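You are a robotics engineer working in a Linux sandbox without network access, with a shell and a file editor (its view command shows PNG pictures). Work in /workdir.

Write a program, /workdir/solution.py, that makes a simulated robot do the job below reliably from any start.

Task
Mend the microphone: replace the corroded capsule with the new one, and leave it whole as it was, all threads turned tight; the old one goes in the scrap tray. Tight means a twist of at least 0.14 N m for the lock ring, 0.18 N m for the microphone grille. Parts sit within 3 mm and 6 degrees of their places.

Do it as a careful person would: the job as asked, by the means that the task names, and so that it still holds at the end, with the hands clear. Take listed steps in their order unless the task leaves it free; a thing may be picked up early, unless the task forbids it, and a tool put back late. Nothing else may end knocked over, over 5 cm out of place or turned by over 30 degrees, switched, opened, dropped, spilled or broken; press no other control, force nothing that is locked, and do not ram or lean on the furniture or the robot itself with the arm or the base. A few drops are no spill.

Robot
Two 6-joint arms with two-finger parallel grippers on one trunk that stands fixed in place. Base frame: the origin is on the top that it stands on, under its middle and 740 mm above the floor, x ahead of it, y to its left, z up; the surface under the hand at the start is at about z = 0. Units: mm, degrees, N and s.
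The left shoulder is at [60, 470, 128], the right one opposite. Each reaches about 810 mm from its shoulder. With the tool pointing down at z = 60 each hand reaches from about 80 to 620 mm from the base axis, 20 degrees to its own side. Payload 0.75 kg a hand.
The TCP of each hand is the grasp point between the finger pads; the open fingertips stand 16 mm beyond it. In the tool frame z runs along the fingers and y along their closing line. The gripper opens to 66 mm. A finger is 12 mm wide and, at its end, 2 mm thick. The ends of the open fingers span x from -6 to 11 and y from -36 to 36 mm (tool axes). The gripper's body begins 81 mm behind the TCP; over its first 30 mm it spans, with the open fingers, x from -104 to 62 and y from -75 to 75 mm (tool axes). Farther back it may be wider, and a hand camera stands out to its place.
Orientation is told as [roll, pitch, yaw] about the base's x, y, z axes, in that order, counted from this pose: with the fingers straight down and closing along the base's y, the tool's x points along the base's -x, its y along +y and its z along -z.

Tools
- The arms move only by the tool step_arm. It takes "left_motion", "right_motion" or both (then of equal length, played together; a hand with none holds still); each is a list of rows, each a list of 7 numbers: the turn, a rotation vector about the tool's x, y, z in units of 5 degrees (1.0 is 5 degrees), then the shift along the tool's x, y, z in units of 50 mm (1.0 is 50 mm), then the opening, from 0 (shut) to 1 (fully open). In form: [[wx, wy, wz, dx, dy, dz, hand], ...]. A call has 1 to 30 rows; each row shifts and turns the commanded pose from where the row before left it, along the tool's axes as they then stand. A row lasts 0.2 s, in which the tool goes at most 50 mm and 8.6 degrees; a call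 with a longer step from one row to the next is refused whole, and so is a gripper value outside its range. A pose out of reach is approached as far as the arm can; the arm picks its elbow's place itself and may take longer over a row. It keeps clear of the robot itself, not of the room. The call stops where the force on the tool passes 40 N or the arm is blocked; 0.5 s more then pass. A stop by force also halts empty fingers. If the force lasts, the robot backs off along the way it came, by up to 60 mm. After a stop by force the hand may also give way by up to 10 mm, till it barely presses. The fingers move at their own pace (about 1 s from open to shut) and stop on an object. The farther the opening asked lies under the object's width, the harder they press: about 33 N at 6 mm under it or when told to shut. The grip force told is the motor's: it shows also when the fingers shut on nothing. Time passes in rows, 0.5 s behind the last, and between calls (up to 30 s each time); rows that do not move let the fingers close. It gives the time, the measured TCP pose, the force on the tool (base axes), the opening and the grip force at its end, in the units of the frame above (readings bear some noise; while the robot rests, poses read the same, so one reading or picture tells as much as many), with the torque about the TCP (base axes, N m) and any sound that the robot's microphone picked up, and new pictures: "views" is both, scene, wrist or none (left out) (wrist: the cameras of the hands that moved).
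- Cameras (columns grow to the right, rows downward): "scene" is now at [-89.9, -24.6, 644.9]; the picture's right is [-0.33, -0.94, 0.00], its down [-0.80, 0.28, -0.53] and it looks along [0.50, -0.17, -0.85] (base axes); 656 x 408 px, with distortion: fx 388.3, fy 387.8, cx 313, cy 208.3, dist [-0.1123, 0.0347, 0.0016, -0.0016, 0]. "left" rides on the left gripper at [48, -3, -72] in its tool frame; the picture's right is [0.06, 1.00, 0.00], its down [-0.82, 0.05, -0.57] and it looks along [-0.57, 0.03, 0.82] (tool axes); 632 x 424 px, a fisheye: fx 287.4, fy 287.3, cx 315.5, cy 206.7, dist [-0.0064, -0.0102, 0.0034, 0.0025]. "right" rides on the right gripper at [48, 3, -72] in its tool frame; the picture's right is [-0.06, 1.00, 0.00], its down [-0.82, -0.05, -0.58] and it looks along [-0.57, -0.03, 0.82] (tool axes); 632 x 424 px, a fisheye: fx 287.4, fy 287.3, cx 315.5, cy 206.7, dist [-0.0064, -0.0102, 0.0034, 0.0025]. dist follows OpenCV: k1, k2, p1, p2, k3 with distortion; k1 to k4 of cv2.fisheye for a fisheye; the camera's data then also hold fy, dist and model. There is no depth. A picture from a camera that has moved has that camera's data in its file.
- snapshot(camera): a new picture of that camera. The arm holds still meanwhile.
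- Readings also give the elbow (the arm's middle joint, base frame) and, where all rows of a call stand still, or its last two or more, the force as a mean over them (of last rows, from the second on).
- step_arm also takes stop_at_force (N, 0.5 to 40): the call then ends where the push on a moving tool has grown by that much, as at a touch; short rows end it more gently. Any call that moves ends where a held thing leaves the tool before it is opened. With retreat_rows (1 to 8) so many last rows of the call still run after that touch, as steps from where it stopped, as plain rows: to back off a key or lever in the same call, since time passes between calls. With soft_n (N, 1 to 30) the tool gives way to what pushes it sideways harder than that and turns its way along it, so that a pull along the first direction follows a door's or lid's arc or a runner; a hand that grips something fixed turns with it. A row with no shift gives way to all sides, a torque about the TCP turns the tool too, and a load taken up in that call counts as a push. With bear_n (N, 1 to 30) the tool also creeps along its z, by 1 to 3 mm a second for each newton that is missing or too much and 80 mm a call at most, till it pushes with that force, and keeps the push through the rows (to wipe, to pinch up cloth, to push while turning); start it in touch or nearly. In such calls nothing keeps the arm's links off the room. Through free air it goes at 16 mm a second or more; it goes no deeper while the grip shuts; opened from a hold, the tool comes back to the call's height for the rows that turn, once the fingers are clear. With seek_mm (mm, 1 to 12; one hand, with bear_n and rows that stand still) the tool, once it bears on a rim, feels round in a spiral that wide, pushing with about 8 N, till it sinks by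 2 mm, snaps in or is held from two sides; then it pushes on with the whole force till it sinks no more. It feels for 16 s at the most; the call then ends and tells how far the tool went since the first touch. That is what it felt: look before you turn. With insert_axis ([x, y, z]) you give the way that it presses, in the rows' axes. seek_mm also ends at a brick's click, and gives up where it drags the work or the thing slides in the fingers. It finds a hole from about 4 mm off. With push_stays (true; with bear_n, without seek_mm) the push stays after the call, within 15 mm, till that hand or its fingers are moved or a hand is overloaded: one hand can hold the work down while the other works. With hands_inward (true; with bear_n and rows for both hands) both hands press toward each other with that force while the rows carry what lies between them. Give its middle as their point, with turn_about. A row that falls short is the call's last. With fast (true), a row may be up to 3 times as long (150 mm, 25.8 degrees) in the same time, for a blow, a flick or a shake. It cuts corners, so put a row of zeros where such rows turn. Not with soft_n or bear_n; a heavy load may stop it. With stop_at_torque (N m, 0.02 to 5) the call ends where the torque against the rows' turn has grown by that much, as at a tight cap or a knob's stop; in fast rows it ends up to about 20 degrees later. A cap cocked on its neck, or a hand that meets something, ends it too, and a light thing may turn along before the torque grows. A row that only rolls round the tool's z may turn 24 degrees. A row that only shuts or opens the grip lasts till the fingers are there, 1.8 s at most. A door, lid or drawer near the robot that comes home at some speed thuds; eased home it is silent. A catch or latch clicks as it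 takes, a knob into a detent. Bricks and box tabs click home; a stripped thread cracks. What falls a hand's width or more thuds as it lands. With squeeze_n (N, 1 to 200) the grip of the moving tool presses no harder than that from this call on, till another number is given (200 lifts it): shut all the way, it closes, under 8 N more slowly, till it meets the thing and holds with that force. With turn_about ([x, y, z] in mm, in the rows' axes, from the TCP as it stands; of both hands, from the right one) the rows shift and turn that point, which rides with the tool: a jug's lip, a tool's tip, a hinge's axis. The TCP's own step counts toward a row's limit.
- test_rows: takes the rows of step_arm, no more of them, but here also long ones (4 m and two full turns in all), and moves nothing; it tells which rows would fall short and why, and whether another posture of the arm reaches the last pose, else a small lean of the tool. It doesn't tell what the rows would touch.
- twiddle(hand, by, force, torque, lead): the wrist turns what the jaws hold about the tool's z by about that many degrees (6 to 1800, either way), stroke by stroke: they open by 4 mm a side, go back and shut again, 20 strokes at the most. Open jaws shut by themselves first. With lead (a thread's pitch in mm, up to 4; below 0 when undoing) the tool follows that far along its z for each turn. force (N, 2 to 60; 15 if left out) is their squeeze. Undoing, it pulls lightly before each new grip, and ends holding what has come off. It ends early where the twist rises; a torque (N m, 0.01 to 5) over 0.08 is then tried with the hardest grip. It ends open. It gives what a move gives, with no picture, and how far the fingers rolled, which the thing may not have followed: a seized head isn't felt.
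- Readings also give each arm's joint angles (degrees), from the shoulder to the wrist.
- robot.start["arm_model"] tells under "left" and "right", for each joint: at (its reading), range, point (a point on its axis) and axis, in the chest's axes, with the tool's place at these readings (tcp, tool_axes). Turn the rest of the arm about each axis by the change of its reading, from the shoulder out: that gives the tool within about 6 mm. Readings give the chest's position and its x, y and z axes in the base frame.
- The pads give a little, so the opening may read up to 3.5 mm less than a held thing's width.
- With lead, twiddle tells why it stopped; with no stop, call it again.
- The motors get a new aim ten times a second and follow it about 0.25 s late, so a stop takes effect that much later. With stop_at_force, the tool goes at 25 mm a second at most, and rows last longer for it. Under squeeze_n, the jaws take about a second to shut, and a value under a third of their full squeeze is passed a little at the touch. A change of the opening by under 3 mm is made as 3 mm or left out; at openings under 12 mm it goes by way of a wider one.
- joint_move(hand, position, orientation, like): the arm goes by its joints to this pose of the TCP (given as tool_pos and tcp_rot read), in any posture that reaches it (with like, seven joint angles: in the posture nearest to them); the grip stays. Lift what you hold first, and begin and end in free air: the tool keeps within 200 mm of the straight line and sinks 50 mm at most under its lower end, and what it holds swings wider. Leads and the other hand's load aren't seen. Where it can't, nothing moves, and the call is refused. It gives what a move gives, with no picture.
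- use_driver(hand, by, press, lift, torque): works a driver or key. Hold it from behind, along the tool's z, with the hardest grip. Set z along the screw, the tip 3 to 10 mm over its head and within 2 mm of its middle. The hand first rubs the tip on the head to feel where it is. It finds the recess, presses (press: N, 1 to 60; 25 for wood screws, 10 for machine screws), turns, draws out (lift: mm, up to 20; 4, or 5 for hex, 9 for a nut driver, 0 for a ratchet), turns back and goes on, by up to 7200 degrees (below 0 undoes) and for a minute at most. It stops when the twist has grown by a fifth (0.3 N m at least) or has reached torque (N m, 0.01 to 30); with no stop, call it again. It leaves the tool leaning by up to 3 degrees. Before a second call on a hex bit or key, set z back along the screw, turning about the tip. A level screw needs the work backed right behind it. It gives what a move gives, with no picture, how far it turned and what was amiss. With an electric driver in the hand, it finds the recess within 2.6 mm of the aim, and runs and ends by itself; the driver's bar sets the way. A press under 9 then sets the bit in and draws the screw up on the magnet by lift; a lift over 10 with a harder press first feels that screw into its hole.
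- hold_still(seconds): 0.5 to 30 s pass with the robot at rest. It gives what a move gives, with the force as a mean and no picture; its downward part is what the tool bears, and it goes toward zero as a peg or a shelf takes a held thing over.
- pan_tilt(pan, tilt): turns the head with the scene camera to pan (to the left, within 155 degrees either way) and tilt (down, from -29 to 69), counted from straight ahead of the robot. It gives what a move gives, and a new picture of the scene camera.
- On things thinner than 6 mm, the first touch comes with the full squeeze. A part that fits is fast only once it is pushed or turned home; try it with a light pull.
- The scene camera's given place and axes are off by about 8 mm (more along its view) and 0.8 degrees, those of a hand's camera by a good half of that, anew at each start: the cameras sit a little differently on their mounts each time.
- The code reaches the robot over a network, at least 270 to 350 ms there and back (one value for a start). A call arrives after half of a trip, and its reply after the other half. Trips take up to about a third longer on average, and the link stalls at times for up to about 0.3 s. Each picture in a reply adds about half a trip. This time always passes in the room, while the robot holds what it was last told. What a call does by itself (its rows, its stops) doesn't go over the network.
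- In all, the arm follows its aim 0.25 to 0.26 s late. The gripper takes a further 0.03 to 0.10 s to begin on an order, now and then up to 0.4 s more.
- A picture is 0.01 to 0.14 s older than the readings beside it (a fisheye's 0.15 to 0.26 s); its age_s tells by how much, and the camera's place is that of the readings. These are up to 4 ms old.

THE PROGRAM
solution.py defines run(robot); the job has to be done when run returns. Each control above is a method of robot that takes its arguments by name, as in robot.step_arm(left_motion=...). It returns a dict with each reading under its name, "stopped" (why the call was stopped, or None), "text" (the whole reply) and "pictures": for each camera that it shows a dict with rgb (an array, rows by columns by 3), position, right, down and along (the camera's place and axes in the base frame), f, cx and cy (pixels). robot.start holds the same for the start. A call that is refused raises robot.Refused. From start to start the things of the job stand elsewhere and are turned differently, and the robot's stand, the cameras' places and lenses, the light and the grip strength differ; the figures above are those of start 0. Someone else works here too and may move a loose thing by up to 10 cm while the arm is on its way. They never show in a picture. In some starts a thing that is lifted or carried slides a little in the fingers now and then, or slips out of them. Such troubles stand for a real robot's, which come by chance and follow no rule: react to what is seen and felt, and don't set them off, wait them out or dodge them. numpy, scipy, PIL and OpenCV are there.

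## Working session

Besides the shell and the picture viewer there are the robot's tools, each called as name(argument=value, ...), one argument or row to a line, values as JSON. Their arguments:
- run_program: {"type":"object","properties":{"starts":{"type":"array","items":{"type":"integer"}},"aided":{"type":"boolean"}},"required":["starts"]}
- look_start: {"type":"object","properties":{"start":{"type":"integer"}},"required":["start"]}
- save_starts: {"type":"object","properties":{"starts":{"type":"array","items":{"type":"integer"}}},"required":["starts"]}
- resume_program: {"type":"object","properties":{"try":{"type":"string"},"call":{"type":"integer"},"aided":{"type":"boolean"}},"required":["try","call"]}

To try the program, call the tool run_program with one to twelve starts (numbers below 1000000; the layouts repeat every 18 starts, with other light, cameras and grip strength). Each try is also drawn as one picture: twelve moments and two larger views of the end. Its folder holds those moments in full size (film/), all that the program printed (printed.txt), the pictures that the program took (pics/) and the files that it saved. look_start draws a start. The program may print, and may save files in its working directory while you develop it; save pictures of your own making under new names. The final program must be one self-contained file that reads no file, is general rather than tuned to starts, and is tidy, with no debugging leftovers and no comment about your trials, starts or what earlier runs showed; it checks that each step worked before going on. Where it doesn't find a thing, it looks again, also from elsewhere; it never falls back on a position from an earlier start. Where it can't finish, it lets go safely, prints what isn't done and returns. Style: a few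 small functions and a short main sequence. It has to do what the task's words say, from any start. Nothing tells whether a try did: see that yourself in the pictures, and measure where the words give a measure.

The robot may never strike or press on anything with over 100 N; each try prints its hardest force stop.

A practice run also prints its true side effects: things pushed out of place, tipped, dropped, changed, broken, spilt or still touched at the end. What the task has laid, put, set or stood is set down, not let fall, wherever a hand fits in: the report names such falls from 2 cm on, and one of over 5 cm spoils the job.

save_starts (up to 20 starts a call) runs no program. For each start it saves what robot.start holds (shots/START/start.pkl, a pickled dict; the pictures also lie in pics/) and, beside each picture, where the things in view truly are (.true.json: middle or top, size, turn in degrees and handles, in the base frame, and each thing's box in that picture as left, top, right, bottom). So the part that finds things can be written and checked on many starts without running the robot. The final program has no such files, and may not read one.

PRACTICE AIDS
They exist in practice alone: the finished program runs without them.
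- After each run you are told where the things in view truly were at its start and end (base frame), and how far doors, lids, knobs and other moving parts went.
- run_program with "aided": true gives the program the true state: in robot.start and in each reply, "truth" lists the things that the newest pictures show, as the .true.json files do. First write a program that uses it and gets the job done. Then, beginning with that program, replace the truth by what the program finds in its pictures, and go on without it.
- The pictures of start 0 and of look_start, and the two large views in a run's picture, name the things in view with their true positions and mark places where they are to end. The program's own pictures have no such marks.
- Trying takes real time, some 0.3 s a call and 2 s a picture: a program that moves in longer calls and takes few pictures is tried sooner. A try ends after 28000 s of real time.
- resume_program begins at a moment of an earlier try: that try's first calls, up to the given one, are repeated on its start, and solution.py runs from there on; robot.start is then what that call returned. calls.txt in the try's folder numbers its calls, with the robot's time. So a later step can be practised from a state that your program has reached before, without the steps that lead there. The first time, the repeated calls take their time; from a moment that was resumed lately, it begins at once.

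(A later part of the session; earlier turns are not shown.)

```bash
cd /workdir && ls src dev keep && wc -l src/* && cat src/f_job.py
```

```text
dev:
__pycache__
ba.py
ba2.py
base.py
build.py
cache_101664859.pk
cache_117511296.pk
cache_117511467.pk
cache_49501060.pk
cache_58929627.pk
cache_67174688.pk
cache_67904399.pk
cache_68121910.pk
cache_70187081.pk
cache_71439047.pk
cache_72434438.pk
cache_72481058.pk
cache_72963211.pk
cache_72980737.pk
cache_72980843.pk
cache_73309017.pk
cache_73346611.pk
cache_73427084.pk
cache_74537642.pk
cache_74678044.pk
cache_74975116.pk
cache_75103644.pk
cache_76239794.pk
cache_76486689.pk
cache_77010920.pk
cache_77344456.pk
cache_77406535.pk
cache_77683170.pk
cache_77683179.pk
cache_77792528.pk
cache_78366825.pk
cache_78373513.pk
cache_78425126.pk
cache_78803740.pk
cache_79275313.pk
cache_81234641.pk
cache_82843041.pk
cache_83093518.pk
cache_83093743.pk
cache_83141237.pk
cache_83206213.pk
cache_84038898.pk
cache_84201626.pk
cache_84424592.pk
cache_84738816.pk
cache_85632576.pk
cache_86476238.pk
cache_87289371.pk
cache_87317444.pk
cache_87512855.pk
cache_90419366.pk
cache_90941331.pk
cache_90995433.pk
cache_92393825.pk
cache_93687839.pk
cache_95116191.pk
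cache_96104074.pk
cache_96291198.pk
cache_96670553.pk
cache_97361787.pk
calls.py
cmd.py
core.py
cover.py
d34.pk
dataset.py
drift.py
dropx.py
ds.py
ev1.py
ev2.py
ev3.py
ex.py
fake.py
foamx.py
fx.py
geo.py
harness.py
hooks.py
hookstat.py
hookx.py
inhand.py
joints.py
kin.py
lib.py
live.py
m1.py
m2.py
margins.py
off.py
offpics.py
rad.py
rad2.py
sb.py
sheet.py
sheet2.py
stub.sh
stuck.py
sumup.py
t1.py
t10.py
t11.py
t12.py
t13.py
t2.py
t3.py
t4.py
t5.py
t6.py
t7.py
t8.py
t9.py
u1.py
u2.py
u3.py
u4.py
undox.py
x15.py

keep:
solution_055.py
src_055

src:
a_geometry.py
b_arms.py
c_calibration.py
d_vision.py
e_bench.py
f_job.py
head.txt
  114 src/a_geometry.py
  212 src/b_arms.py
  125 src/c_calibration.py
  259 src/d_vision.py
  231 src/e_bench.py
  450 src/f_job.py
    6 src/head.txt
 1397 total
# ---------------------------------------------------------------- taking and putting

SLANTS = (0, -15, -30, -45)


def hand_points(opening):
    """Points on the outside of a hand, in its tool's axes."""
    fingers = [(x, side * (opening / 2 + 3 + 35 * t), 16 - 97 * t)
               for t in np.linspace(0, 1, 6) for x in (-6 - 10 * t, 11 + 10 * t) for side in (-1, 1)]
    body = [(x, y, z) for x in np.linspace(-104, 62, 8) for y in np.linspace(-75, 75, 7) for z in (-81, -120)
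            if np.hypot(x, y) < 112]
    return np.vstack([fingers, body, [(70, 0, -65)], circle(45, -170, 8), circle(45, -220, 8)])


class Grasp(NamedTuple):
    """A held part's foot and axis in the tool's axes, and what the jaws read on it."""
    foot: np.ndarray
    axis: np.ndarray
    width: float


def slanted(part, slant):
    """The grasp round a part's side in which its top leans toward the camera by an angle."""
    axis = np.array([np.sin(np.radians(slant)), 0, -np.cos(np.radians(slant))])
    return Grasp([0, 0, 9] - axis * (part.hold - 9), axis, part.width)


def grasps(part, before, after):
    """Grasps, best first, that serve to bring a part from one tilt to another."""
    for extra, sign in product((*SLANTS, 30, 45) if before == after else (0,), (1, -1) if before == 90 else (1,)):
        yield slanted(part, sign * ((before + after) / 2 + extra))
    if before == after == 90 and part.height < 50:
        yield from (Grasp(np.array([0, -sign * part.height / 2, 9]), np.array([0, sign, 0.0]), part.height - 2) for sign in (1, -1))


def hand_for(bench, arm, part, grasp, foot, axis, like=None):
    """The easiest hand pose that has a held part at a place."""
    middle, options = foot + axis * part.height / 2, []
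    steep = 0.97 if part.pitch and apart(foot, bench.mic) < 20 else 0.55
    for spin in range(0, 360, 10):
        axes = frame_of(axis) @ turn(UP * spin) @ frame_of(grasp.axis).T
        if axes[2, 2] < -steep and abs(axes[2, 1]) < (part.radius - 8) / 35:
            p = foot - axes @ grasp.foot
            gap = bench.clearance(part, middle, p + hand_points(grasp.width + 18) @ axes.T)
            away = np.linalg.norm(turn_of((arm.down(p, 0) if like is None else like).T @ axes))
            if gap > part.margin - (0 if like is None else 5):
                options.append((away + (10 * max(0, 20 - gap) + 100 * abs(axes[2, 1])) * (like is None), p, axes))
    for _, p, axes in sorted(options, key=lambda option: option[0]):
        if all(arm.solve(at, axes, 36 if like is None else 22) is not None for at in (p, level(p, max(SAFE, p[2] + HOVER)))):
            return p, axes
    raise Setback(f"no hand pose suits the {part.name}")


def suits(bench, arm, part, grasp, foot, axis):
    with suppress(Setback):
        return hand_for(bench, arm, part, grasp, foot, axis)


def rests(bench, arm, part, spots, tilt):
    """Ways to set a part down at some spots: upright, or else so that it can be righted from there."""
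    for spot in spots:
        if tilt == 0:
            yield spot, UP
        elif tilt == 180 and suits(bench, arm, part, slanted(part, 135), spot + UP * part.height, -UP):
            yield spot + UP * part.height, -UP
        for heading in (0, 30, -30, 60, -60, 90, -90) * (tilt == 90):
            axis = turn(UP * (arm.bearing(spot) + heading)) @ [-1.0, 0, 0]
            foot = spot + UP * part.radius - axis * part.height / 2
            if suits(bench, arm, part, slanted(part, 45), foot, axis):
                yield foot, axis


def carries(bench, part, goal):
    """Carries that bring a part toward standing at a goal, best first: arm, grasp and the places it may go to."""
    arms = [part.holder] if part.holder else bench.nearest_arms(part.foot)
    tilt, takers = 90 - 90 * round(part.axis[2]), []
    if not (tilt or part.holder or part.askew):
        yield from ((arm, slanted(part, slant), [(goal, UP)]) for slant in SLANTS for arm in arms)
        arms = bench.nearest_arms(goal)
        takers = arms[:1]
    walled_in = bool(tilt == 90 and bench.in_tray(part.middle()))
    for after, arm in product(sorted({max(tilt - 90, 0), tilt}, reverse=walled_in), arms):
        spots = [spot for spot in bench.free_spots({arm, *takers}, part, part.foot)
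                 if all(any(suits(bench, taker, part, slanted(part, slant), spot, UP) for slant in SLANTS) for taker in takers)]
        for grasp in [part.grasp] if part.holder else grasps(part, tilt, after):
            yield arm, grasp, rests(bench, arm, part, spots, after)


def plan_carry(bench, part, goal):
    """The best carry that a hand can do; each second pick that fails moves on to another arm or grasp."""
    plans, choice = {}, part.misses // 2
    for arm, grasp, places in carries(bench, part, goal):
        if (arm, *grasp.axis) not in plans and (part.holder or suits(bench, arm, part, grasp, part.foot, part.axis)):
            if place := next((place for place in places if suits(bench, arm, part, grasp, *place)), None):
                plans[arm, *grasp.axis] = arm, grasp, *place
            if len(plans) > choice:
                break
    if not plans:
        part.known, part.misses, part.margin = False, part.misses + 1, max(part.margin - 4, -6)
        raise Setback(f"no hand can get at the {part.name}")
    return list(plans.values())[choice % len(plans)]


def hover(p, axes, at_mic):
    """The place to look from before a hand goes down; a slanted one draws back to see the microphone's foot."""
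    return p + UP * HOVER - level(axes[:, 2], 0) * (p[2] + HOVER) * at_mic


def close_on(arm, part, squeeze):
    """Shut the fingers on a part; gives how much wider than its grasp they stay."""
    excess = arm.grip(0, squeeze_n=squeeze) - part.grasp.width
    show(arm, 'closed on ' + part.name)  # dbg
    if not -part.give() < excess < 5:
        raise Setback(f"the fingers missed the {part.name}")
    return excess


def grip_true(arm, part):
    """Grip a part across two of its flats and without squashing it, if a few tries allow."""
    flat = part.flat * (part.grasp.axis[2] < -0.99)
    for _ in range(3):
        if -3 < close_on(arm, part, part.squeeze) < (1 if flat else 5):
            return
        arm.grip(part.grasp.width + 12)
        arm.roll(-np.copysign(flat / 4, arm.twist()))
    close_on(arm, part, part.squeeze)


def pick(bench, arm, part, grasp):
    """Take a part from the bench or off the microphone."""
    p, axes = hand_for(bench, arm, part, grasp, part.foot, part.axis)
    arm.opening, part.grasp, part.known, part.misses = min(1.0, (grasp.width + 20) / 66), grasp, False, part.misses + 1
    arm.travel(hover(p, axes, part.mounted), axes)
    (bench.sight_mounted if part.mounted else bench.sight_part)(arm.look(), part)
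    p, axes = hand_for(bench, arm, part, grasp, part.foot, part.axis, like=axes)
    half = part.height / 2 if part.axis[2] else part.radius
    p[2] += max(0, part.middle()[2] - half + 2.5 - (p + hand_points(grasp.width) @ axes.T)[:, 2].min())
    arm.settle(level(p, part.middle()[2] + half + 22), axes, 2.0)
    if not arm.descend(p, axes, 16.0):
        raise Setback(f"the hand met something on its way to the {part.name}")
    if part.mounted and part.pitch:
        unscrew(bench, arm, part)
    else:
        arm.settle(p, axes, 0.8, 8)
        grip_true(arm, part)
        p, axes = arm.pose()
        foot = axes.T @ (part.foot - p)
        axis = axes.T @ part.axis
        foot[1], axis[1] = grasp.foot[1], grasp.axis[1]
        part.grasp = Grasp(foot, unit(axis), grasp.width)
    part.holder, part.misses, part.margin = arm, 0, MARGIN
    part.laid = part.inspected = False
    if part.mounted:
        part.mounted = False
        arm.rise(bench.mic_top() + 6 + part.hold, 14.0)


def sight_held(view, part):
    """Check that a part is still in the fingers, and measure a ring that has slid in them."""
    (p, axes), grasp = view.tool, part.grasp
    if part.holder.width() < grasp.width - part.give() - 1:
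        part.foot, part.holder = level(p, 0), None
        raise Setback(f"the {part.name} slipped out")
    ways = np.r_[np.c_[axes.T, np.zeros((3, 3))], [[0, 0, 0, *axes[:, 1]]]]
    quality, foot, axis = fit_round([view], part.marks(), view.in_hand(grasp.foot), axes @ grasp.axis, ways, (12, 6, 3, 2))
    foot, axis = axes.T @ (foot - p), axes.T @ axis
    dbg('   in hand', part.name, round(quality, 2), 'shift', foot - grasp.foot, 'pitch', np.degrees(np.arcsin(np.cross(grasp.axis, axis)[1])).round(1), truth_in_hand(view, part))  # dbg
    if len(part.marks()) > 1 and quality > 0.65:
        part.grasp = Grasp(foot, axis, grasp.width)


def lower(arm, p, axes, rise, within):
    """Ease a held part down from a height, and anew a little aside while it catches; gives how far above its place it stays."""
    for aside in product((0, 2, -2), (0, 2, -2), (0,)):
        at = p + aside
        arm.settle(at + UP * rise, axes, within, 10)
        show(arm, 'entry')  # dbg
        with suppress(Setback):
            if arm.descend(at + UP * 2, axes, 6.0):
                arm.move(at - UP / 2, axes, 4.0)
        show(arm, f'lowered {arm.pose()[0][2] - p[2]:.1f}')  # dbg
        if arm.pose()[0][2] < p[2] + 6 or arm.link.reading["stopped"]:
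            break
    return arm.pose()[0][2] - p[2]


def hook_on(bench, arm, part, axes):
    """Hook a soft sock over the capsule's edge, swing it upright and let it slide down between the fingers."""
    for aside, above, lean in ((5, 9, 18), (5, -1, 18), (-2, -2.5, 10), (-1, -7, 0)):
        leant = turn(axes[:, 1] * -lean) @ axes
        p = level(bench.mic, bench.mic_top() + above) + np.cross(UP, axes[:, 1]) * aside - leant @ part.grasp.foot
        if above > 0:
            arm.settle(p, leant, 0.6, 10)
        else:
            with suppress(Setback):
                arm.settle(p, leant, 0.8, 4, pace=3.0)
    show(arm, 'hooked')  # dbg
    arm.grip(part.width + 6)


def smooth_down(bench, arm, part):
    """Pinch a soft part that hangs on the microphone and stroke it down, from another side each time, till it is seen to sit."""
    p = level(bench.mic, part.seat + part.hold)
    for twist in (90, 0, 45, -45):
        axes, arm.opening = arm.down(p, twist), 1.0
        arm.travel(p + UP * HOVER, axes)
        arm.settle(p + UP * 38, axes, 2.0)
        with suppress(Setback):
            if arm.descend(p + UP * 10, axes, 15.0):
                arm.settle(p + UP * 10, axes, 1.0)
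                arm.grip(0, squeeze_n=1)
                arm.move(p, axes, 3.0)
                show(arm, 'stroked')  # dbg
                arm.grip(part.width + 6)
        arm.grip(66)
        arm.rise(p[2] + HOVER)
        if bench.sight_mounted(arm.look(), part):
            return True
    return False


def feel_for(bench, part):
    """Shut the fingers round the microphone's top, where a part may have caught askew, and keep it if it is there."""
    arm, p = bench.nearest_arms(bench.mic)[0], level(bench.mic, part.seat + part.hold + 10)
    axes, arm.opening, part.grasp = arm.down(p, 0), 1.0, slanted(part, 0)
    bench.use(arm)
    arm.travel(p + UP * HOVER, axes)
    arm.settle(p + UP * 38, axes, 2.0)
    with suppress(Setback):
        if arm.descend(p, axes):
            arm.settle(p, axes, 1.0)
            close_on(arm, part, part.squeeze)
            part.holder, part.axis = arm, UP
    if not part.holder:
        arm.grip(66)
    arm.rise(p[2] + HOVER, 14.0)


def put(bench, part, foot, axis):
    """Set a held part down, on the microphone or elsewhere, and see that it is there."""
    arm, on_mic, righted = part.holder, apart(foot, bench.mic) < 20, part.axis[2] < 0.9 < axis[2]
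    p, axes = hand_for(bench, arm, part, part.grasp, foot, axis)
    arm.travel(hover(p, axes, on_mic), axes)
    view = arm.look()
    sight_held(view, part)
    if on_mic and part.grasp.foot[2] > part.height + 8.5:
        raise Setback(f"the {part.name} has slid to the fingertips")
    if on_mic:
        bench.sight_mic(view, (12, 6, 3, 2))
        foot = level(bench.mic, foot[2])
    elif bench.in_tray(foot):
        bench.sight_tray(view)
    p, axes = hand_for(bench, arm, part, part.grasp, foot, axis, like=axes)
    if on_mic and part.soft:
        hook_on(bench, arm, part, axes)
    elif on_mic and lower(arm, p, axes, bench.mic_top() + 7 - foot[2], 0.6) > part.leeway:
        raise Setback(f"the {part.name} doesn't go onto the microphone")
    elif not on_mic and lower(arm, p, axes, 12, 3.0) > 15:
        bench.room[apart(BENCH, foot) < 30], bench.in_doubt = 0, True
        raise Setback(f"something lies under the {part.name}")
    arm.grip(part.grasp.width + 20)
    part.foot, part.axis, part.mounted, part.holder, part.askew, part.laid = foot, axis, on_mic, None, False, True
    if on_mic and part.pitch:
        screw(bench, arm, part)
    arm.rise(p[2] + HOVER)
    if on_mic and axes[2, 2] > -0.97:
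        arm.move(hover(p, axes, on_mic), axes, 25.0)
    if not on_mic:
        bench.sight_part(arm.look(), part)
    elif not (smooth_down(bench, arm, part) if part.soft else bench.sight_mounted(arm.look(), part)):
        raise Setback(f"the {part.name} isn't seated")
    part.known = not righted


# ---------------------------------------------------------------- threads

def regrip(bench, arm, part, back, squeeze):
    """Let go, roll back by as many whole flats as an angle holds, and take the part again at its very middle.

    The hand then bears down a little, so that the microphone keeps its footing.
    """
    rise = np.clip(THREAD - part.wound, 0, THREAD) / 360 * part.pitch
    arm.grip(part.width + 17)
    arm.roll(int(back / part.flat) * part.flat)
    bench.sight_mic(arm.look())
    arm.settle(level(bench.mic, part.seat + rise + part.hold), arm.down(bench.mic), 0.6, 12)
    close_on(arm, part, squeeze)
    p, axes = arm.pose()
    arm.move(p - UP * 1.5, axes)


def wind(arm, part, angle, **options):
    """Turn a held part clockwise, keeping count of how far down its thread it is; True if the twist stopped it."""
    before = arm.twist()
    stopped = arm.roll(-angle, **options)["stopped"]
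    part.wound = max(part.wound + before - arm.twist(), 0)
    show(arm, f'wound {part.wound:.0f}')  # dbg
    return bool(stopped)


def comes_off(bench, arm, part):
    """Lift a part a little; if the microphone rises with it, set that down again."""
    close_on(arm, part, part.squeeze)
    p, axes = level(bench.mic, arm.pose()[0][2]), arm.down(bench.mic)
    arm.move(p + UP * 14, axes, 4.0)
    raised = fit_round([arm.look()], FOOT, bench.mic, ways=np.eye(6)[:3])[1][2]
    show(arm, f'pulled, foot at {raised:.1f}')  # dbg
    if raised < 2.5:
        arm.learn_sag()
        return True
    arm.move(p, axes, 4.0)
    part.wound = 180
    return False


def unscrew(bench, arm, part):
    """Undo a part stroke by stroke till it lifts off and the microphone stays standing."""
    for stroke in range(8):
        regrip(bench, arm, part, -168 - arm.twist(), LIGHT if stroke else part.squeeze)
        if part.wound:
            if stroke == 0:
                wind(arm, part, -50, step=10)
            wind(arm, part, arm.twist() - 166, step=16, squeeze_n=LIGHT)
        if not part.wound and comes_off(bench, arm, part):
            return
    raise Unfinished(f"the {part.name} doesn't come off")


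def tighten(bench, arm, part, idle):
    """Turn on in small steps with a firm grip; True if the twist shows the thread to be tight."""
    regrip(bench, arm, part, 90 * (arm.twist() < -135), part.squeeze)
    for _ in range(9):
        arm.roll(-3)
        twist = arm.read("ft_torque")[2] - idle
        show(arm, f'tighten {twist:.2f}')  # dbg
        if twist > part.twist + 0.18:
            break
    print(f"The {part.name} takes a twist of {twist:.2f} N m.")
    return twist > part.twist + 0.1


def screw(bench, arm, part):
    """Run a part down its thread with a light grip, then make it tight; one that binds early is not forced."""
    idle = []
    arm.settle(level(part.foot, part.foot[2] + part.hold), arm.down(bench.mic), 2.5)
    for _ in range(9):
        squeeze, step, limit = (MEDIUM, 8, 0.12) if part.wound > THREAD - 380 else (LIGHT, 12, 0.2)
        regrip(bench, arm, part, 168 - arm.twist(), squeeze)
        if not wind(arm, part, arm.twist() + 162, rise=-part.pitch - 1.5, step=step, stop_at_torque=limit):
            idle.append(arm.read("ft_torque")[2])
        elif part.wound > THREAD - 280 and tighten(bench, arm, part, np.median(idle or [0.1])):
            arm.grip(part.width + 17)
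            return
    raise Setback(f"the {part.name} doesn't run down its thread")


# ---------------------------------------------------------------- the job

def locate(bench, part):
    """Make sure of where a part is, with empty hands open; what isn't known is looked for."""
    if part.holder:
        with suppress(Setback):
            sight_held(part.holder.look(), part)
    for arm in bench.arms:
        if arm is not part.holder and arm.opening * 66 < part.width:
            arm.grip(part.width + 20)
        if apart(arm.pose()[0], bench.mic) < 30:
            arm.rise(SAFE, 14.0)
    if bench.in_doubt:
        bench.look_again(SURVEY[:3])
    if part.lost() and apart(part.foot, bench.mic) > 40:
        bench.inspect(part, part.foot)
    if part.lost():
        bench.search(part)
    if part.lost():
        feel_for(bench, part)
    if part.lost():
        bench.search(part, leaning=True)
    if part.lost():
        raise Unfinished(f"the {part.name} can't be found")
    if part.mounted:
        part.foot = level(bench.mic, part.seat)


def bring(bench, part, goal, there):
    """Carry a part toward the place that goal() gives till it is seen to be there(), looking anew after each setback."""
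    for tries_left in range(14, -1, -1):
        try:
            locate(bench, part)
            if part.known and there():
                return
            if not tries_left:
                break
            arm, grasp, foot, axis = plan_carry(bench, part, goal())
            dbg('CARRY', part.name, arm.side, 'end' if abs(grasp.axis[1]) > 0.5 else round(np.degrees(np.arctan2(grasp.axis[0], -grasp.axis[2]))), part.foot, part.axis, '->', foot, axis)  # dbg
            if not part.holder:
                bench.use(arm)
                pick(bench, arm, part, grasp)
            put(bench, part, foot, axis)
        except Setback as setback:
            print("Setback:", setback)
            dbg('SETBACK', setback)  # dbg
            for arm in bench.arms: show(arm, 'setback')  # dbg
    raise Unfinished(f"the {part.name} can't be brought to its place")


def park(bench, part):
    bring(bench, part, lambda: next(bench.free_spots(bench.nearest_arms(bench.mic)[:1], part, bench.mic)),
          lambda: not (part.mounted or part.askew or bench.in_tray(part.middle())))


def scrap(bench, part):
    """One that has fallen into the tray is taken up again and set down, if a hand can get at it."""
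    bring(bench, part, lambda: level(bench.tray, TRAY_FLOOR), lambda: bench.in_tray(part.middle()) and (part.laid or part.misses > 1))


def mount(bench, part):
    bring(bench, part, lambda: level(bench.mic, part.seat + 3.2 * part.pitch), lambda: part.mounted)


def withdraw(bench):
    """Set down what is still held, and take the hands away."""
    for part in bench.parts:
        if part.holder:
            with suppress(Unfinished):
                park(bench, part)
    for arm in bench.arms:
        with suppress(Setback):
            arm.grip(66)
            arm.rise(SAFE)
    with suppress(Setback):
        bench.use(None)


def run(robot):
    bench = Bench(robot)
    grille, foam, ring, old, new = bench.parts
    try:
        bench.start()
        for part in (grille, foam, ring):
            park(bench, part)
        scrap(bench, old)
        for part in (new, ring, foam, grille):
            mount(bench, part)
        bench.in_doubt, old.known = True, False
        scrap(bench, old)
        print("Done: the new capsule is in, both threads are tight and the old capsule is in the scrap tray.")
    except (Unfinished, Setback, robot.Refused) as reason:
        print("Not done:", reason)
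    withdraw(bench)
```

```bash
cd /workdir && cat src/e_bench.py
```

```text
# ---------------------------------------------------------------- what is where

SURVEY = [(200, 220, 280, -90, 0, 0), (250, 170, 230, -20, -15, 0), (280, 170, 240, -165, -10, 0),
          (300, 290, 140, -130, 0, 0), (130, 290, 130, -70, -10, 0), (170, 200, 250, -90, -35, 0),
          (200, 190, 230, -90, 0, 25), (220, 250, 220, -90, 20, -25), (220, 230, 260, -120, -15, -20)]
SECOND_SURVEY = [(x + 50, y, z + 20, *angles) for x, y, z, *angles in SURVEY]
REST = (230, 330, 260, -70, 0, 0)
MAT_TOP, HOLDER_FLOOR, TRAY_FLOOR, SOCKET_TOP = 8.5, 11.0, 4.0, 120.0


class Unfinished(Exception):
    """The job can't be brought to its end."""


class Bench:
    """The arms, and what they have seen of the things on the bench."""

    def __init__(self, robot):
        self.link = Link(robot)
        self.arms = [Arm(self.link, side) for side in ("left", "right")]
        self.parts = make_parts()
        self.mic = self.tray = None
        self.in_doubt = True

    def play_both(self, rows, **options):
        count = max(1, *map(len, rows))
        rows = [own + [[0.0] * 6 + [arm.opening]] * (count - len(own)) for arm, own in zip(self.arms, rows)]
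        for first in range(0, count, 30):
            reply = self.link.step(left_motion=rows[0][first:first + 30], right_motion=rows[1][first:first + 30], **options)
            if reply["stopped"]:
                for arm in self.arms:
                    arm.aim = arm.read_pose()
                break
        return reply

    def pose_both(self, x, y, z, yaw, lean, sway):
        goals = [arm.solve(np.array([x, y * arm.sign, z], float), pointing(yaw * arm.sign, lean, sway * arm.sign)) for arm in self.arms]
        self.play_both([[] if goal is None else arm.rows_to(goal) for arm, goal in zip(self.arms, goals)])

    def survey(self, poses):
        """Pictures from both hands at some mirrored poses."""
        views = []
        for pose in poses:
            self.pose_both(*pose)
            reply = self.play_both([[], []], views="wrist")
            views += [arm.view(reply) for arm in self.arms]
        self.pose_both(*REST)
        return views

    def start(self):
        views = self.survey(SURVEY)
        if not calibrate(self.arms, views):
            views += self.survey(SECOND_SURVEY)
            if not calibrate(self.arms, views):
                raise Unfinished("the hand cameras can't be calibrated")
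        wood, mat = (4 * cv2.distanceTransform((share(views, colour, z) > 0.5).astype(np.uint8), cv2.DIST_L2, 5)
                     for colour, z in ((WOOD, 0), (MAT, MAT_TOP)))
        self.room, self.floor = np.maximum(wood, mat), np.where(mat > wood, MAT_TOP, 0.0)
        self.parts[-1].foot, self.parts[-1].mounted = blobs(views, BRASS, 12, 22)[0][0], False
        self.place_fixtures(views)
        if self.in_doubt:
            self.look_again(SECOND_SURVEY[:3])
        if self.mic is None or self.tray is None:
            raise Unfinished("the microphone or the scrap tray can't be found")
        self.hide_others(views, None)
        self.first_views = views

    def place_fixtures(self, views):
        (mic, mic_score), (tray, tray_score) = blobs(views, GREY, 62, 8)[0], blobs(views, RED, 58, 12)[0]
        dbg('fixtures', mic, mic_score, tray, tray_score)  # dbg
        self.mic = mic if mic_score > 0.5 else self.mic
        self.tray = tray if tray_score > 0.35 else self.tray
        self.in_doubt = mic_score <= 0.5 or tray_score <= 0.35

    def use(self, arm):
        """Send the other arm out of the way."""
        for other in self.arms:
            p = np.array([REST[0], REST[1] * other.sign, REST[2]], float)
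            if other is not arm and np.linalg.norm(other.pose()[0] - p) > 30:
                other.travel(p, pointing(REST[3] * other.sign))

    def nearest_arms(self, p):
        return sorted(self.arms, key=lambda arm: apart(arm.points[0], p))

    def in_tray(self, p):
        return apart(p, self.tray) < 48

    def floors(self, p):
        """The heights that a thing near a place may rest on."""
        mat = float((self.floor[apart(BENCH, p) < 45] > 0).mean())
        return [TRAY_FLOOR] if self.in_tray(p) else [0] * (mat < 0.6) + [MAT_TOP, HOLDER_FLOOR] * (mat > 0.05)

    def mic_top(self):
        return max([SOCKET_TOP] + [part.seat + part.height + 4 * part.pitch for part in self.parts if part.mounted])

    def obstacles(self, but):
        """Upright cylinders that a hand has to keep clear of: place, radius and top."""
        loose = [(part.middle(), max(part.radius, part.height / 2), part.middle()[2] + part.height / 2 + 5)
                 for part in self.parts if part is not but and not part.mounted]
        return loose + BODY + [(self.mic, 27, self.mic_top()), (self.mic, 55, 14), (self.tray, 65, 30)]

    def clearance(self, part, place, points):
        """The gap between the points of a hand that works on a part at some place and everything else."""
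        return min(np.maximum(apart(points, at) - radius, points[:, 2] - top).min()
                   for at, radius, top in self.obstacles(part) if apart(at, place) > max(15, radius - 17))

    def free_spots(self, arms, part, near):
        """Bare, roomy places within the easy reach of some arms, those near to a point first."""
        cost = apart(BENCH, near) + 20 * np.clip(44 - self.room, 0, None) + np.clip(60 - self.room, 0, None)
        cost += 20 * np.clip(abs(BENCH[..., 0] - 195) - 105, 0, None)
        for arm in arms:
            reach = apart(BENCH, arm.points[0])
            cost += 20 * abs(reach - np.clip(reach, 250, 490 if len(arms) == 1 else 570))
        for at, radius, top in self.obstacles(part):
            cost += 10 * np.clip(radius + (120 if top > 100 else 65) - apart(BENCH, at), 0, None)
        worst = cost.min() + 400
        while cost.min() < worst:
            cell = np.unravel_index(cost.argmin(), cost.shape)
            cost[apart(BENCH, BENCH[cell]) < 45] = np.inf
            yield level(BENCH[cell], self.floor[cell])

    def sight_mic(self, view, reaches=(6, 3, 2)):
        quality, foot, _ = fit_round([view], FOOT, self.mic, reaches=reaches)
        dbg('   mic', foot[:2], 'moved', (foot - self.mic)[:2], round(quality, 2))  # dbg
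        if quality < 0.3:
            self.in_doubt = True
            raise Setback("the microphone isn't where it was")
        self.mic = foot

    def sight_mounted(self, view, part):
        """Check that a part is on the microphone; True if it is down on its seat."""
        self.sight_mic(view, (12, 6, 3, 2))
        part.foot, part.axis, part.mounted = level(self.mic, part.seat), UP, True
        ways = np.c_[[unit(np.cross(UP, part.foot - view.place)), UP], np.zeros((2, 3))]
        for rise in (0, 8, 16):
            quality, foot, _ = fit_round([view], part.marks(), part.foot + UP * rise, ways=ways, reaches=(6, 3, 2))
            score = likeness([view], part.skin, foot[None], UP)[0]
            dbg('   mounted', part.name, rise, 'likeness', round(score, 2), 'edges', round(quality, 2), foot - part.foot)  # dbg
            true = quality > part.crisp and apart(foot, self.mic) < 3 and foot[2] > part.seat - 4.5
            if score > part.alike and (true or part.soft):
                return true and foot[2] < part.seat + 4
        part.mounted = part.known = False
        raise Setback(f"the {part.name} isn't on the microphone")

    def sight_tray(self, view):
        floor = colours_at(view, np.array([self.tray + circle(radius, TRAY_FLOOR, 30) for radius in (20, 30)]))
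        dbg('   tray', (floor == RED).mean(), (floor < ORANGE).mean())  # dbg
        if (floor < ORANGE).mean() > 0.15:
            self.in_doubt = True
            raise Setback("the scrap tray isn't where it was")

    def sight_part(self, view, part):
        """Measure a loose part before or after a hand is on it, and check which way up it is."""
        self.hide_others([view], part)
        score, foot, axis = measure([view], part, part.middle(), part.axis, 14)
        flipped = measure([view], part, part.middle(), -part.axis, 14)[0] if round(part.axis[2]) else 0
        dbg('   part', part.name, 'score', round(score, 2), 'flipped', round(flipped, 2), foot, axis, 'moved', (foot - part.foot)[:2])  # dbg
        if score > max(part.plain, flipped - 0.2):
            part.foot, part.axis = foot, axis
        elif score < 0.4 * part.plain or part.axis[2] > 0.9 and not part.inspected:
            part.known = False
            raise Setback(f"the {part.name} isn't where it was")

    def hide_others(self, views, part):
        stem = [(22, 0), (22, SOCKET_TOP)]
        for view in views:
            hide(view, GREY, MAST, np.zeros(3))
            for colour, shape in ((GREY, FOOT[0][0]), (GREY, stem), (BRASS, stem)):
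                hide(view, colour, shape, self.mic)
            for other in self.parts:
                if other is not part:
                    hide(view, other.colour, other.profile, level(self.mic, other.seat) if other.mounted else other.foot, other.axis)

    def viewpoints(self, arm, part, near):
        """Three hand poses that show a place from different sides, as close to it as there is room."""
        poses = []
        for z, back in ((125, 0), (125, 70), (SAFE, 0), (SAFE, 110)):
            for axes in (arm.down(near, twist) for twist in range(-120, 121, 20)):
                p = level(near, z) + axes[:, 0] * back
                if self.clearance(part, near, p + hand_points(66) @ axes.T) > 15 and arm.solve(level(p, SAFE), axes, 36) is not None:
                    poses.append((p, axes))
            if len(poses) > 4:
                break
        return poses[::max((len(poses) - 1) // 2, 1)][:3]

    def inspect(self, part, near):
        """Look closely for a part at a place; gives the best guess at how it rests, and notes one that is sure."""
        arm, views = self.nearest_arms(near)[0], []
        self.use(arm)
        for p, axes in self.viewpoints(arm, part, near):
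            with suppress(Setback):
                arm.travel(p, axes)
                views.append(arm.look())
        self.hide_others(views, part)
        score, foot, axis = rest_pose(views, part, near, self.floors(near)) if views else (0, near, UP)
        dbg('   inspect', part.name, near, '->', round(score, 2), foot, axis)  # dbg
        if score > part.plain:
            part.rests(foot, axis)
        return score, foot, axis

    def look_again(self, poses):
        """Lift the hands and survey the bench, where things may have been moved."""
        for arm in self.arms:
            arm.rise(SAFE)
        self.use(None)
        views = self.survey(poses)
        self.place_fixtures(views)
        return views

    def search(self, part, leaning=False):
        """Look for a part anew, on the bench and on the microphone; one that may be leaning on something is taken on less evidence."""
        guesses = [(0, None, None)]
        for poses, count in ((SURVEY[:3], 1), (SURVEY, 4)):
            views = self.look_again(poses)
            self.hide_others(views, part)
            for near, strength in blobs(views, part.colour, part.radius, part.height / 2, count, self.first_views[:len(views)]):
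                dbg('   blob', near, strength)  # dbg
                guess = strength > 0.1 and self.inspect(part, near)
                if part.known:
                    return
                guesses += [guess] if strength > 0.25 else []
            arm = self.nearest_arms(self.mic)[0]
            self.use(arm)
            arm.travel(level(self.mic, part.seat + part.hold + HOVER), arm.down(self.mic, 0))
            with suppress(Setback):
                return self.sight_mounted(arm.look(), part)
        score, foot, axis = best(guesses)
        if leaning and score > part.plain / 2:
            part.rests(foot, axis, askew=True)
```

```bash
cd /workdir && ls runs/059_start3015 runs/059_start3015/pics | head -30; grep -n "SETBACK\|CARRY\|lowered\|entry\|in hand" runs/059_start3015/dbg.txt | cut -c1-220 | sed -n 1,80p
```

```text
runs/059_start3015:
calls.txt
dbg.txt
film
film.png
log.pk
pics
printed.txt
solution.py

runs/059_start3015/pics:
000_left.json
000_left.png
000_right.json
000_right.png
000_scene.json
000_scene.png
002_left.json
002_left.png
002_right.json
002_right.png
005_left.json
005_left.png
005_right.json
005_right.png
008_left.json
008_left.png
008_right.json
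008_right.png
010_left.json
3:CARRY grille right 0 [156. -84. 100.] [0. 0. 1.] -> [ 292. -140.    0.] [0. 0. 1.]
28:   in hand grille 0.31 shift [ 1.07 -0.28 -0.87] pitch 5.2 ('true-tcp', array([-2.62,  2.06,  0.92]), 0)
29:[76] entry t=161 r p=[ 292.9 -140.    45.7] tw=-0 F=[0.8 0.7 2. ] Tz=0.02 w=49.6 g=18.7  
30:[79] lowered -0.4 t=164 r p=[ 292.7 -139.8   33.6] tw=-0 F=[-0.8 -0.9  1.5] Tz=-0.06 w=49.6 g=18.6  
33:CARRY foam sock right 0 [155.1  -85.17 126.  ] [0. 0. 1.] -> [296. -40.   0.] [0. 0. 1.]
39:   in hand foam sock 0.9 shift [-0.15 -0.02  0.95] pitch -0.3 ('true-tcp', array([-2.85,  2.76, -7.57]), 0)
40:[97] entry t=192 r p=[295.9 -39.3  35.6] tw=-17 F=[0.  1.  2.1] Tz=0.03 w=34.4 g=3.1  
41:[100] lowered -1.2 t=196 r p=[295.9 -40.5  22.5] tw=-17 F=[2.  2.7 1.2] Tz=-0.04 w=34.4 g=2.1  
44:CARRY lock ring right 0 [155.18 -84.62 111.5 ] [0. 0. 1.] -> [ 280. -240.    0.] [0. 0. 1.]
69:   in hand lock ring 0.9 shift [0.13 0.1  1.53] pitch 2.9 ('true-tcp', array([ -3.4 ,   2.65, -12.79]), 3)
70:[151] entry t=295 r p=[ 279.7 -241.6   33.1] tw=-1 F=[ 0.2 -0.5  2.1] Tz=0.06 w=35.0 g=22.1  
71:[154] lowered -0.5 t=298 r p=[ 278.8 -239.7   20. ] tw=-1 F=[-0.8 -0.2  8.7] Tz=0.02 w=35.0 g=22.1  
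74:CARRY old capsule right 0 [155.68 -84.99 109.  ] [0. 0. 1.] -> [ 148. -232.    4.] [0. 0. 1.]
80:   in hand old capsule 0.64 shift [ 4.85  0.68 -6.19] pitch 1.6 ('true-tcp', array([ -3.05,   3.24, -19.16]), 1)
82:[171] entry t=324 r p=[ 150.3 -234.    52.9] tw=-15 F=[1.2 0.1 2.2] Tz=0.02 w=20.5 g=18.9  
83:[174] lowered -0.1 t=327 r p=[ 147.5 -231.6   40.5] tw=-15 F=[ 1.8 -1.  12.9] Tz=0.02 w=20.8 g=19.2  
91:CARRY new capsule right 0 [119.46  30.51   0.23] [0. 0. 1.] -> [155.22 -84.26 109.  ] [0. 0. 1.]
96:   in hand new capsule 0.98 shift [-0.35  0.04 11.98] pitch 1.4 ('true-tcp', array([ -2.06,   3.81, -27.75]), 1)
98:[205] entry t=382 r p=[155.2 -84.8 161.1] tw=-2 F=[-0.6  0.9  1.6] Tz=0.01 w=20.5 g=19.7  
99:[207] lowered 11.0 t=384 r p=[155.  -84.7 154.8] tw=-1 F=[-0.8  0.5 13.3] Tz=-0.01 w=20.5 g=18.7  
100:[209] entry t=387 r p=[155.3 -82.6 163.1] tw=-2 F=[-0.5 -5.8 -2. ] Tz=0.02 w=20.8 g=19.2  
101:[212] lowered 8.8 t=390 r p=[155.1 -83.5 152.6] tw=-2 F=[-2.1 -5.2 16.9] Tz=0.02 w=20.8 g=19.5  
102:[214] entry t=393 r p=[154.5 -86.9 160.2] tw=-2 F=[2.3 7.7 0.1] Tz=-0.02 w=20.8 g=19.5  
103:[217] lowered 8.5 t=396 r p=[155.  -85.3 152.3] tw=-1 F=[ 0.7  1.9 15.8] Tz=0.04 w=20.5 g=19.6  
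104:[220] entry t=399 r p=[156.7 -85.  162.5] tw=-1 F=[1.3 5.6 0.7] Tz=-0.02 w=20.5 g=19.1  
105:[223] lowered 8.4 t=403 r p=[155.7 -84.5 152.1] tw=-1 F=[-3.6 -2.2 17. ] Tz=0.02 w=20.8 g=20.0  
106:[233] entry t=414 r p=[156.4 -82.5 162.2] tw=-1 F=[-0.8 -0.9  1.9] Tz=-0.02 w=20.5 g=19.1  
107:[236] lowered 7.7 t=417 r p=[155.8 -83.5 151.4] tw=-1 F=[-3.6 -4.1 15.3] Tz=0.03 w=20.8 g=19.0  
108:[239] entry t=421 r p=[156.8 -87.2 162.2] tw=-1 F=[-2.5 -1.  -1.2] Tz=-0.03 w=20.5 g=19.3  
109:[240] lowered 18.0 t=422 r p=[158.5 -85.6 161.8] tw=-1 F=[-0.5  2.6 13.8] Tz=0.02 w=20.8 g=18.9  
110:[247] entry t=429 r p=[153.4 -84.6 161.2] tw=-1 F=[ 1.2  4.9 -1.2] Tz=0.01 w=20.5 g=19.4  
111:[250] lowered 7.2 t=433 r p=[154.3 -84.7 150.9] tw=-2 F=[ 1.9  0.4 12.5] Tz=0.05 w=20.5 g=19.4  
112:[253] entry t=436 r p=[153.  -83.2 161.5] tw=-2 F=[ 1.1 -1.2  0.1] Tz=0.04 w=20.5 g=19.4  
113:[256] lowered 7.3 t=440 r p=[154.3 -83.2 151. ] tw=-2 F=[ 3.3 -3.9 14.9] Tz=0.05 w=20.5 g=19.2  
114:[265] entry t=450 r p=[153.  -87.4 161.9] tw=-2 F=[ 0.  -1.5  2.8] Tz=-0.02 w=20.5 g=19.4  
115:[266] lowered 17.1 t=451 r p=[154.  -84.1 160.9] tw=-2 F=[ 1.2  5.2 14.1] Tz=0.03 w=20.8 g=19.0  
116:SETBACK the new capsule doesn't go onto the microphone
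120:   in hand new capsule 0.93 shift [3.16 0.05 7.94] pitch 6.4 ('true-tcp', array([ -2.01,   2.15, -23.86]), 5)
121:CARRY new capsule right 0 [118.94  29.9    0.23] [0. 0. 1.] -> [ 264. -324.    0.] [0. 0. 1.]
123:   in hand new capsule 0.82 shift [-33.21   0.04 -11.25] pitch -63.6 ('true-tcp', array([ -4.42,   2.31, -24.13]), 6)
124:[275] entry t=464 r p=[ 264.3 -324.6   46.2] tw=-1 F=[0.8 0.5 1.9] Tz=-0.01 w=20.5 g=19.6  
125:[277] lowered 6.5 t=466 r p=[ 267.5 -322.5   41.3] tw=-0 F=[ 0.1 -0.2 17.1] Tz=0.05 w=20.8 g=19.5  
126:[278] entry t=467 r p=[ 265.6 -323.3   48. ] tw=-0 F=[ 0.5  0.  -4.5] Tz=0.05 w=20.5 g=19.2  
127:[280] lowered 5.7 t=469 r p=[ 265.8 -321.2   40.4] tw=-1 F=[-0.8 -1.4 14.9] Tz=0.07 w=20.8 g=19.6  
130:SETBACK the new capsule isn't where it was
138:CARRY new capsule right -90 [ 271.42 -316.58   11.73] [0.76 0.64 0.  ] -> [ 279.84 -307.52   13.  ] [-0.43 -0.9   0.  ]
143:   in hand new capsule 0.0 shift [-0.  0. -0.] pitch -0.0 ('true-tcp', array([ 0.94, 10.82, -8.75]), 93)
144:[308] entry t=528 r p=[ 267.6 -332.7   32.9] tw=-154 F=[ 0.7 -0.3  2.9] Tz=0.01 w=20.8 g=17.4  
145:[311] lowered -0.1 t=531 r p=[ 267.6 -332.7   21.1] tw=-154 F=[ 1.3 -0.6  3.5] Tz=0.02 w=20.8 g=17.3  
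148:CARRY new capsule right 45 [ 279.81 -308.48   13.  ] [-0.44 -0.9   0.  ] -> [ 280. -324.    0.] [0. 0. 1.]
152:SETBACK a move was stopped: stopped in row 5 (right hand): the held thing left the tool; the commanded pose is now the measured one
161:CARRY new capsule right 90 [ 260.59 -330.6    11.21] [-0.16  0.99  0.  ] -> [ 271.54 -307.38   13.  ] [-0.41 -0.91  0.  ]
166:   in hand new capsule 0.47 shift [-3.63 -0.16  6.68] pitch -4.8 ('true-tcp', array([ 0.63, 10.38, -6.26]), 96)
167:[352] entry t=617 r p=[ 261.3 -332.4   32. ] tw=26 F=[ 0.8 -0.5  2.5] Tz=0.04 w=20.8 g=19.0  
168:[355] lowered 0.4 t=620 r p=[ 260.3 -332.4   21. ] tw=26 F=[ 0.4 -0.8  3.3] Tz=0.03 w=20.8 g=19.8  
171:CARRY new capsule right 45 [ 267.04 -304.2    13.  ] [-0.35 -0.94  0.  ] -> [ 268. -324.    0.] [0. 0. 1.]
176:   in hand new capsule 0.95 shift [-3.64  0.    0.81] pitch -5.8 ('true-tcp', array([-11.41,  -1.61, -16.88]), 6)
177:[375] entry t=653 r p=[ 276.6 -317.7   46.7] tw=-8 F=[ 0.8 -0.4  1. ] Tz=-0.03 w=20.8 g=19.2  
178:[378] lowered 1.1 t=656 r p=[ 276.5 -319.7   35.4] tw=-8 F=[-5.2 -3.1  5.4] Tz=0.05 w=20.8 g=18.8  
186:CARRY new capsule right 0 [ 269.95 -323.13    0.63] [0. 0. 1.] -> [155.1  -84.48 109.  ] [0. 0. 1.]
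189:SETBACK the new capsule isn't where it was
204:CARRY new capsule right 90 [ 231.19 -380.7    12.82] [-0.53 -0.85  0.  ] -> [ 285.05 -328.15   13.  ] [-0.5  -0.87  0.  ]
208:SETBACK a move was stopped: stopped in row 5 (right hand): the held thing left the tool; the commanded pose is now the measured one
217:CARRY new capsule right -120 [ 210.15 -425.13   11.72] [-0.67 -0.75  0.  ] -> [ 312.62 -386.81   13.  ] [-0.69 -0.72  0.  ]
218:SETBACK a move was stopped: out of reach
226:CARRY new capsule right -120 [ 211.45 -425.24   12.08] [-0.69 -0.73  0.  ] -> [ 312.62 -386.81   13.  ] [-0.69 -0.72  0.  ]
227:SETBACK a move was stopped: out of reach
235:CARRY new capsule right end [ 210.66 -424.02   12.35] [-0.65 -0.76  0.  ] -> [ 312.62 -386.81   13.  ] [-0.69 -0.72  0.  ]
239:SETBACK a move was stopped: stopped in row 6 (right hand): the held thing left the tool; the commanded pose is now the measured one
255:CARRY new capsule right 120 [ 223.18 -471.99   11.9 ] [-0.7  -0.71  0.  ] -> [ 312.62 -386.81   13.  ] [-0.69 -0.72  0.  ]
260:   in hand new capsule 0.0 shift [-0.  0. -0.] pitch -0.0 ('true-tcp', array([ 1.75,  7.86, -6.87]), 94)
261:[540] entry t=1009 r p=[ 296.  -404.5   31.6] tw=11 F=[ 0.2 -0.2  2.8] Tz=-0.06 w=20.8 g=19.4  
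262:[543] lowered -0.4 t=1013 r p=[ 296.3 -404.8   19.9] tw=10 F=[-4.7 -2.2  4.2] Tz=0.03 w=20.8 g=20.0  
265:CARRY new capsule right 45 [ 313.87 -387.68   13.  ] [-0.7  -0.71  0.  ] -> [ 300. -388.    0.] [0. 0. 1.]
270:   in hand new capsule 0.89 shift [-0.72  0.    0.71] pitch -4.5 ('true-tcp', array([-11.83,  -0.77, -13.44]), 6)
271:[560] entry t=1043 r p=[ 309.1 -384.6   45.3] tw=-5 F=[1.1 0.8 3.5] Tz=-0.04 w=20.5 g=19.3  
272:[563] lowered -0.2 t=1046 r p=[ 309.3 -384.8   33. ] tw=-5 F=[ 0.2 -0.6  5.4] Tz=0.03 w=20.5 g=19.5  
280:CARRY new capsule right 0 [ 302.22 -387.55    0.45] [0. 0. 1.] -> [156. -80. 109.] [0. 0. 1.]
285:   in hand new capsule 0.91 shift [-1.8  -0.13  1.61] pitch -0.0 ('true-tcp', array([ -2.32,   3.71, -17.86]), 1)
287:[593] entry t=1104 r p=[155.5 -84.2 163.4] tw=-2 F=[ 1.9  5.4 -0.9] Tz=0.04 w=20.8 g=18.8  
```

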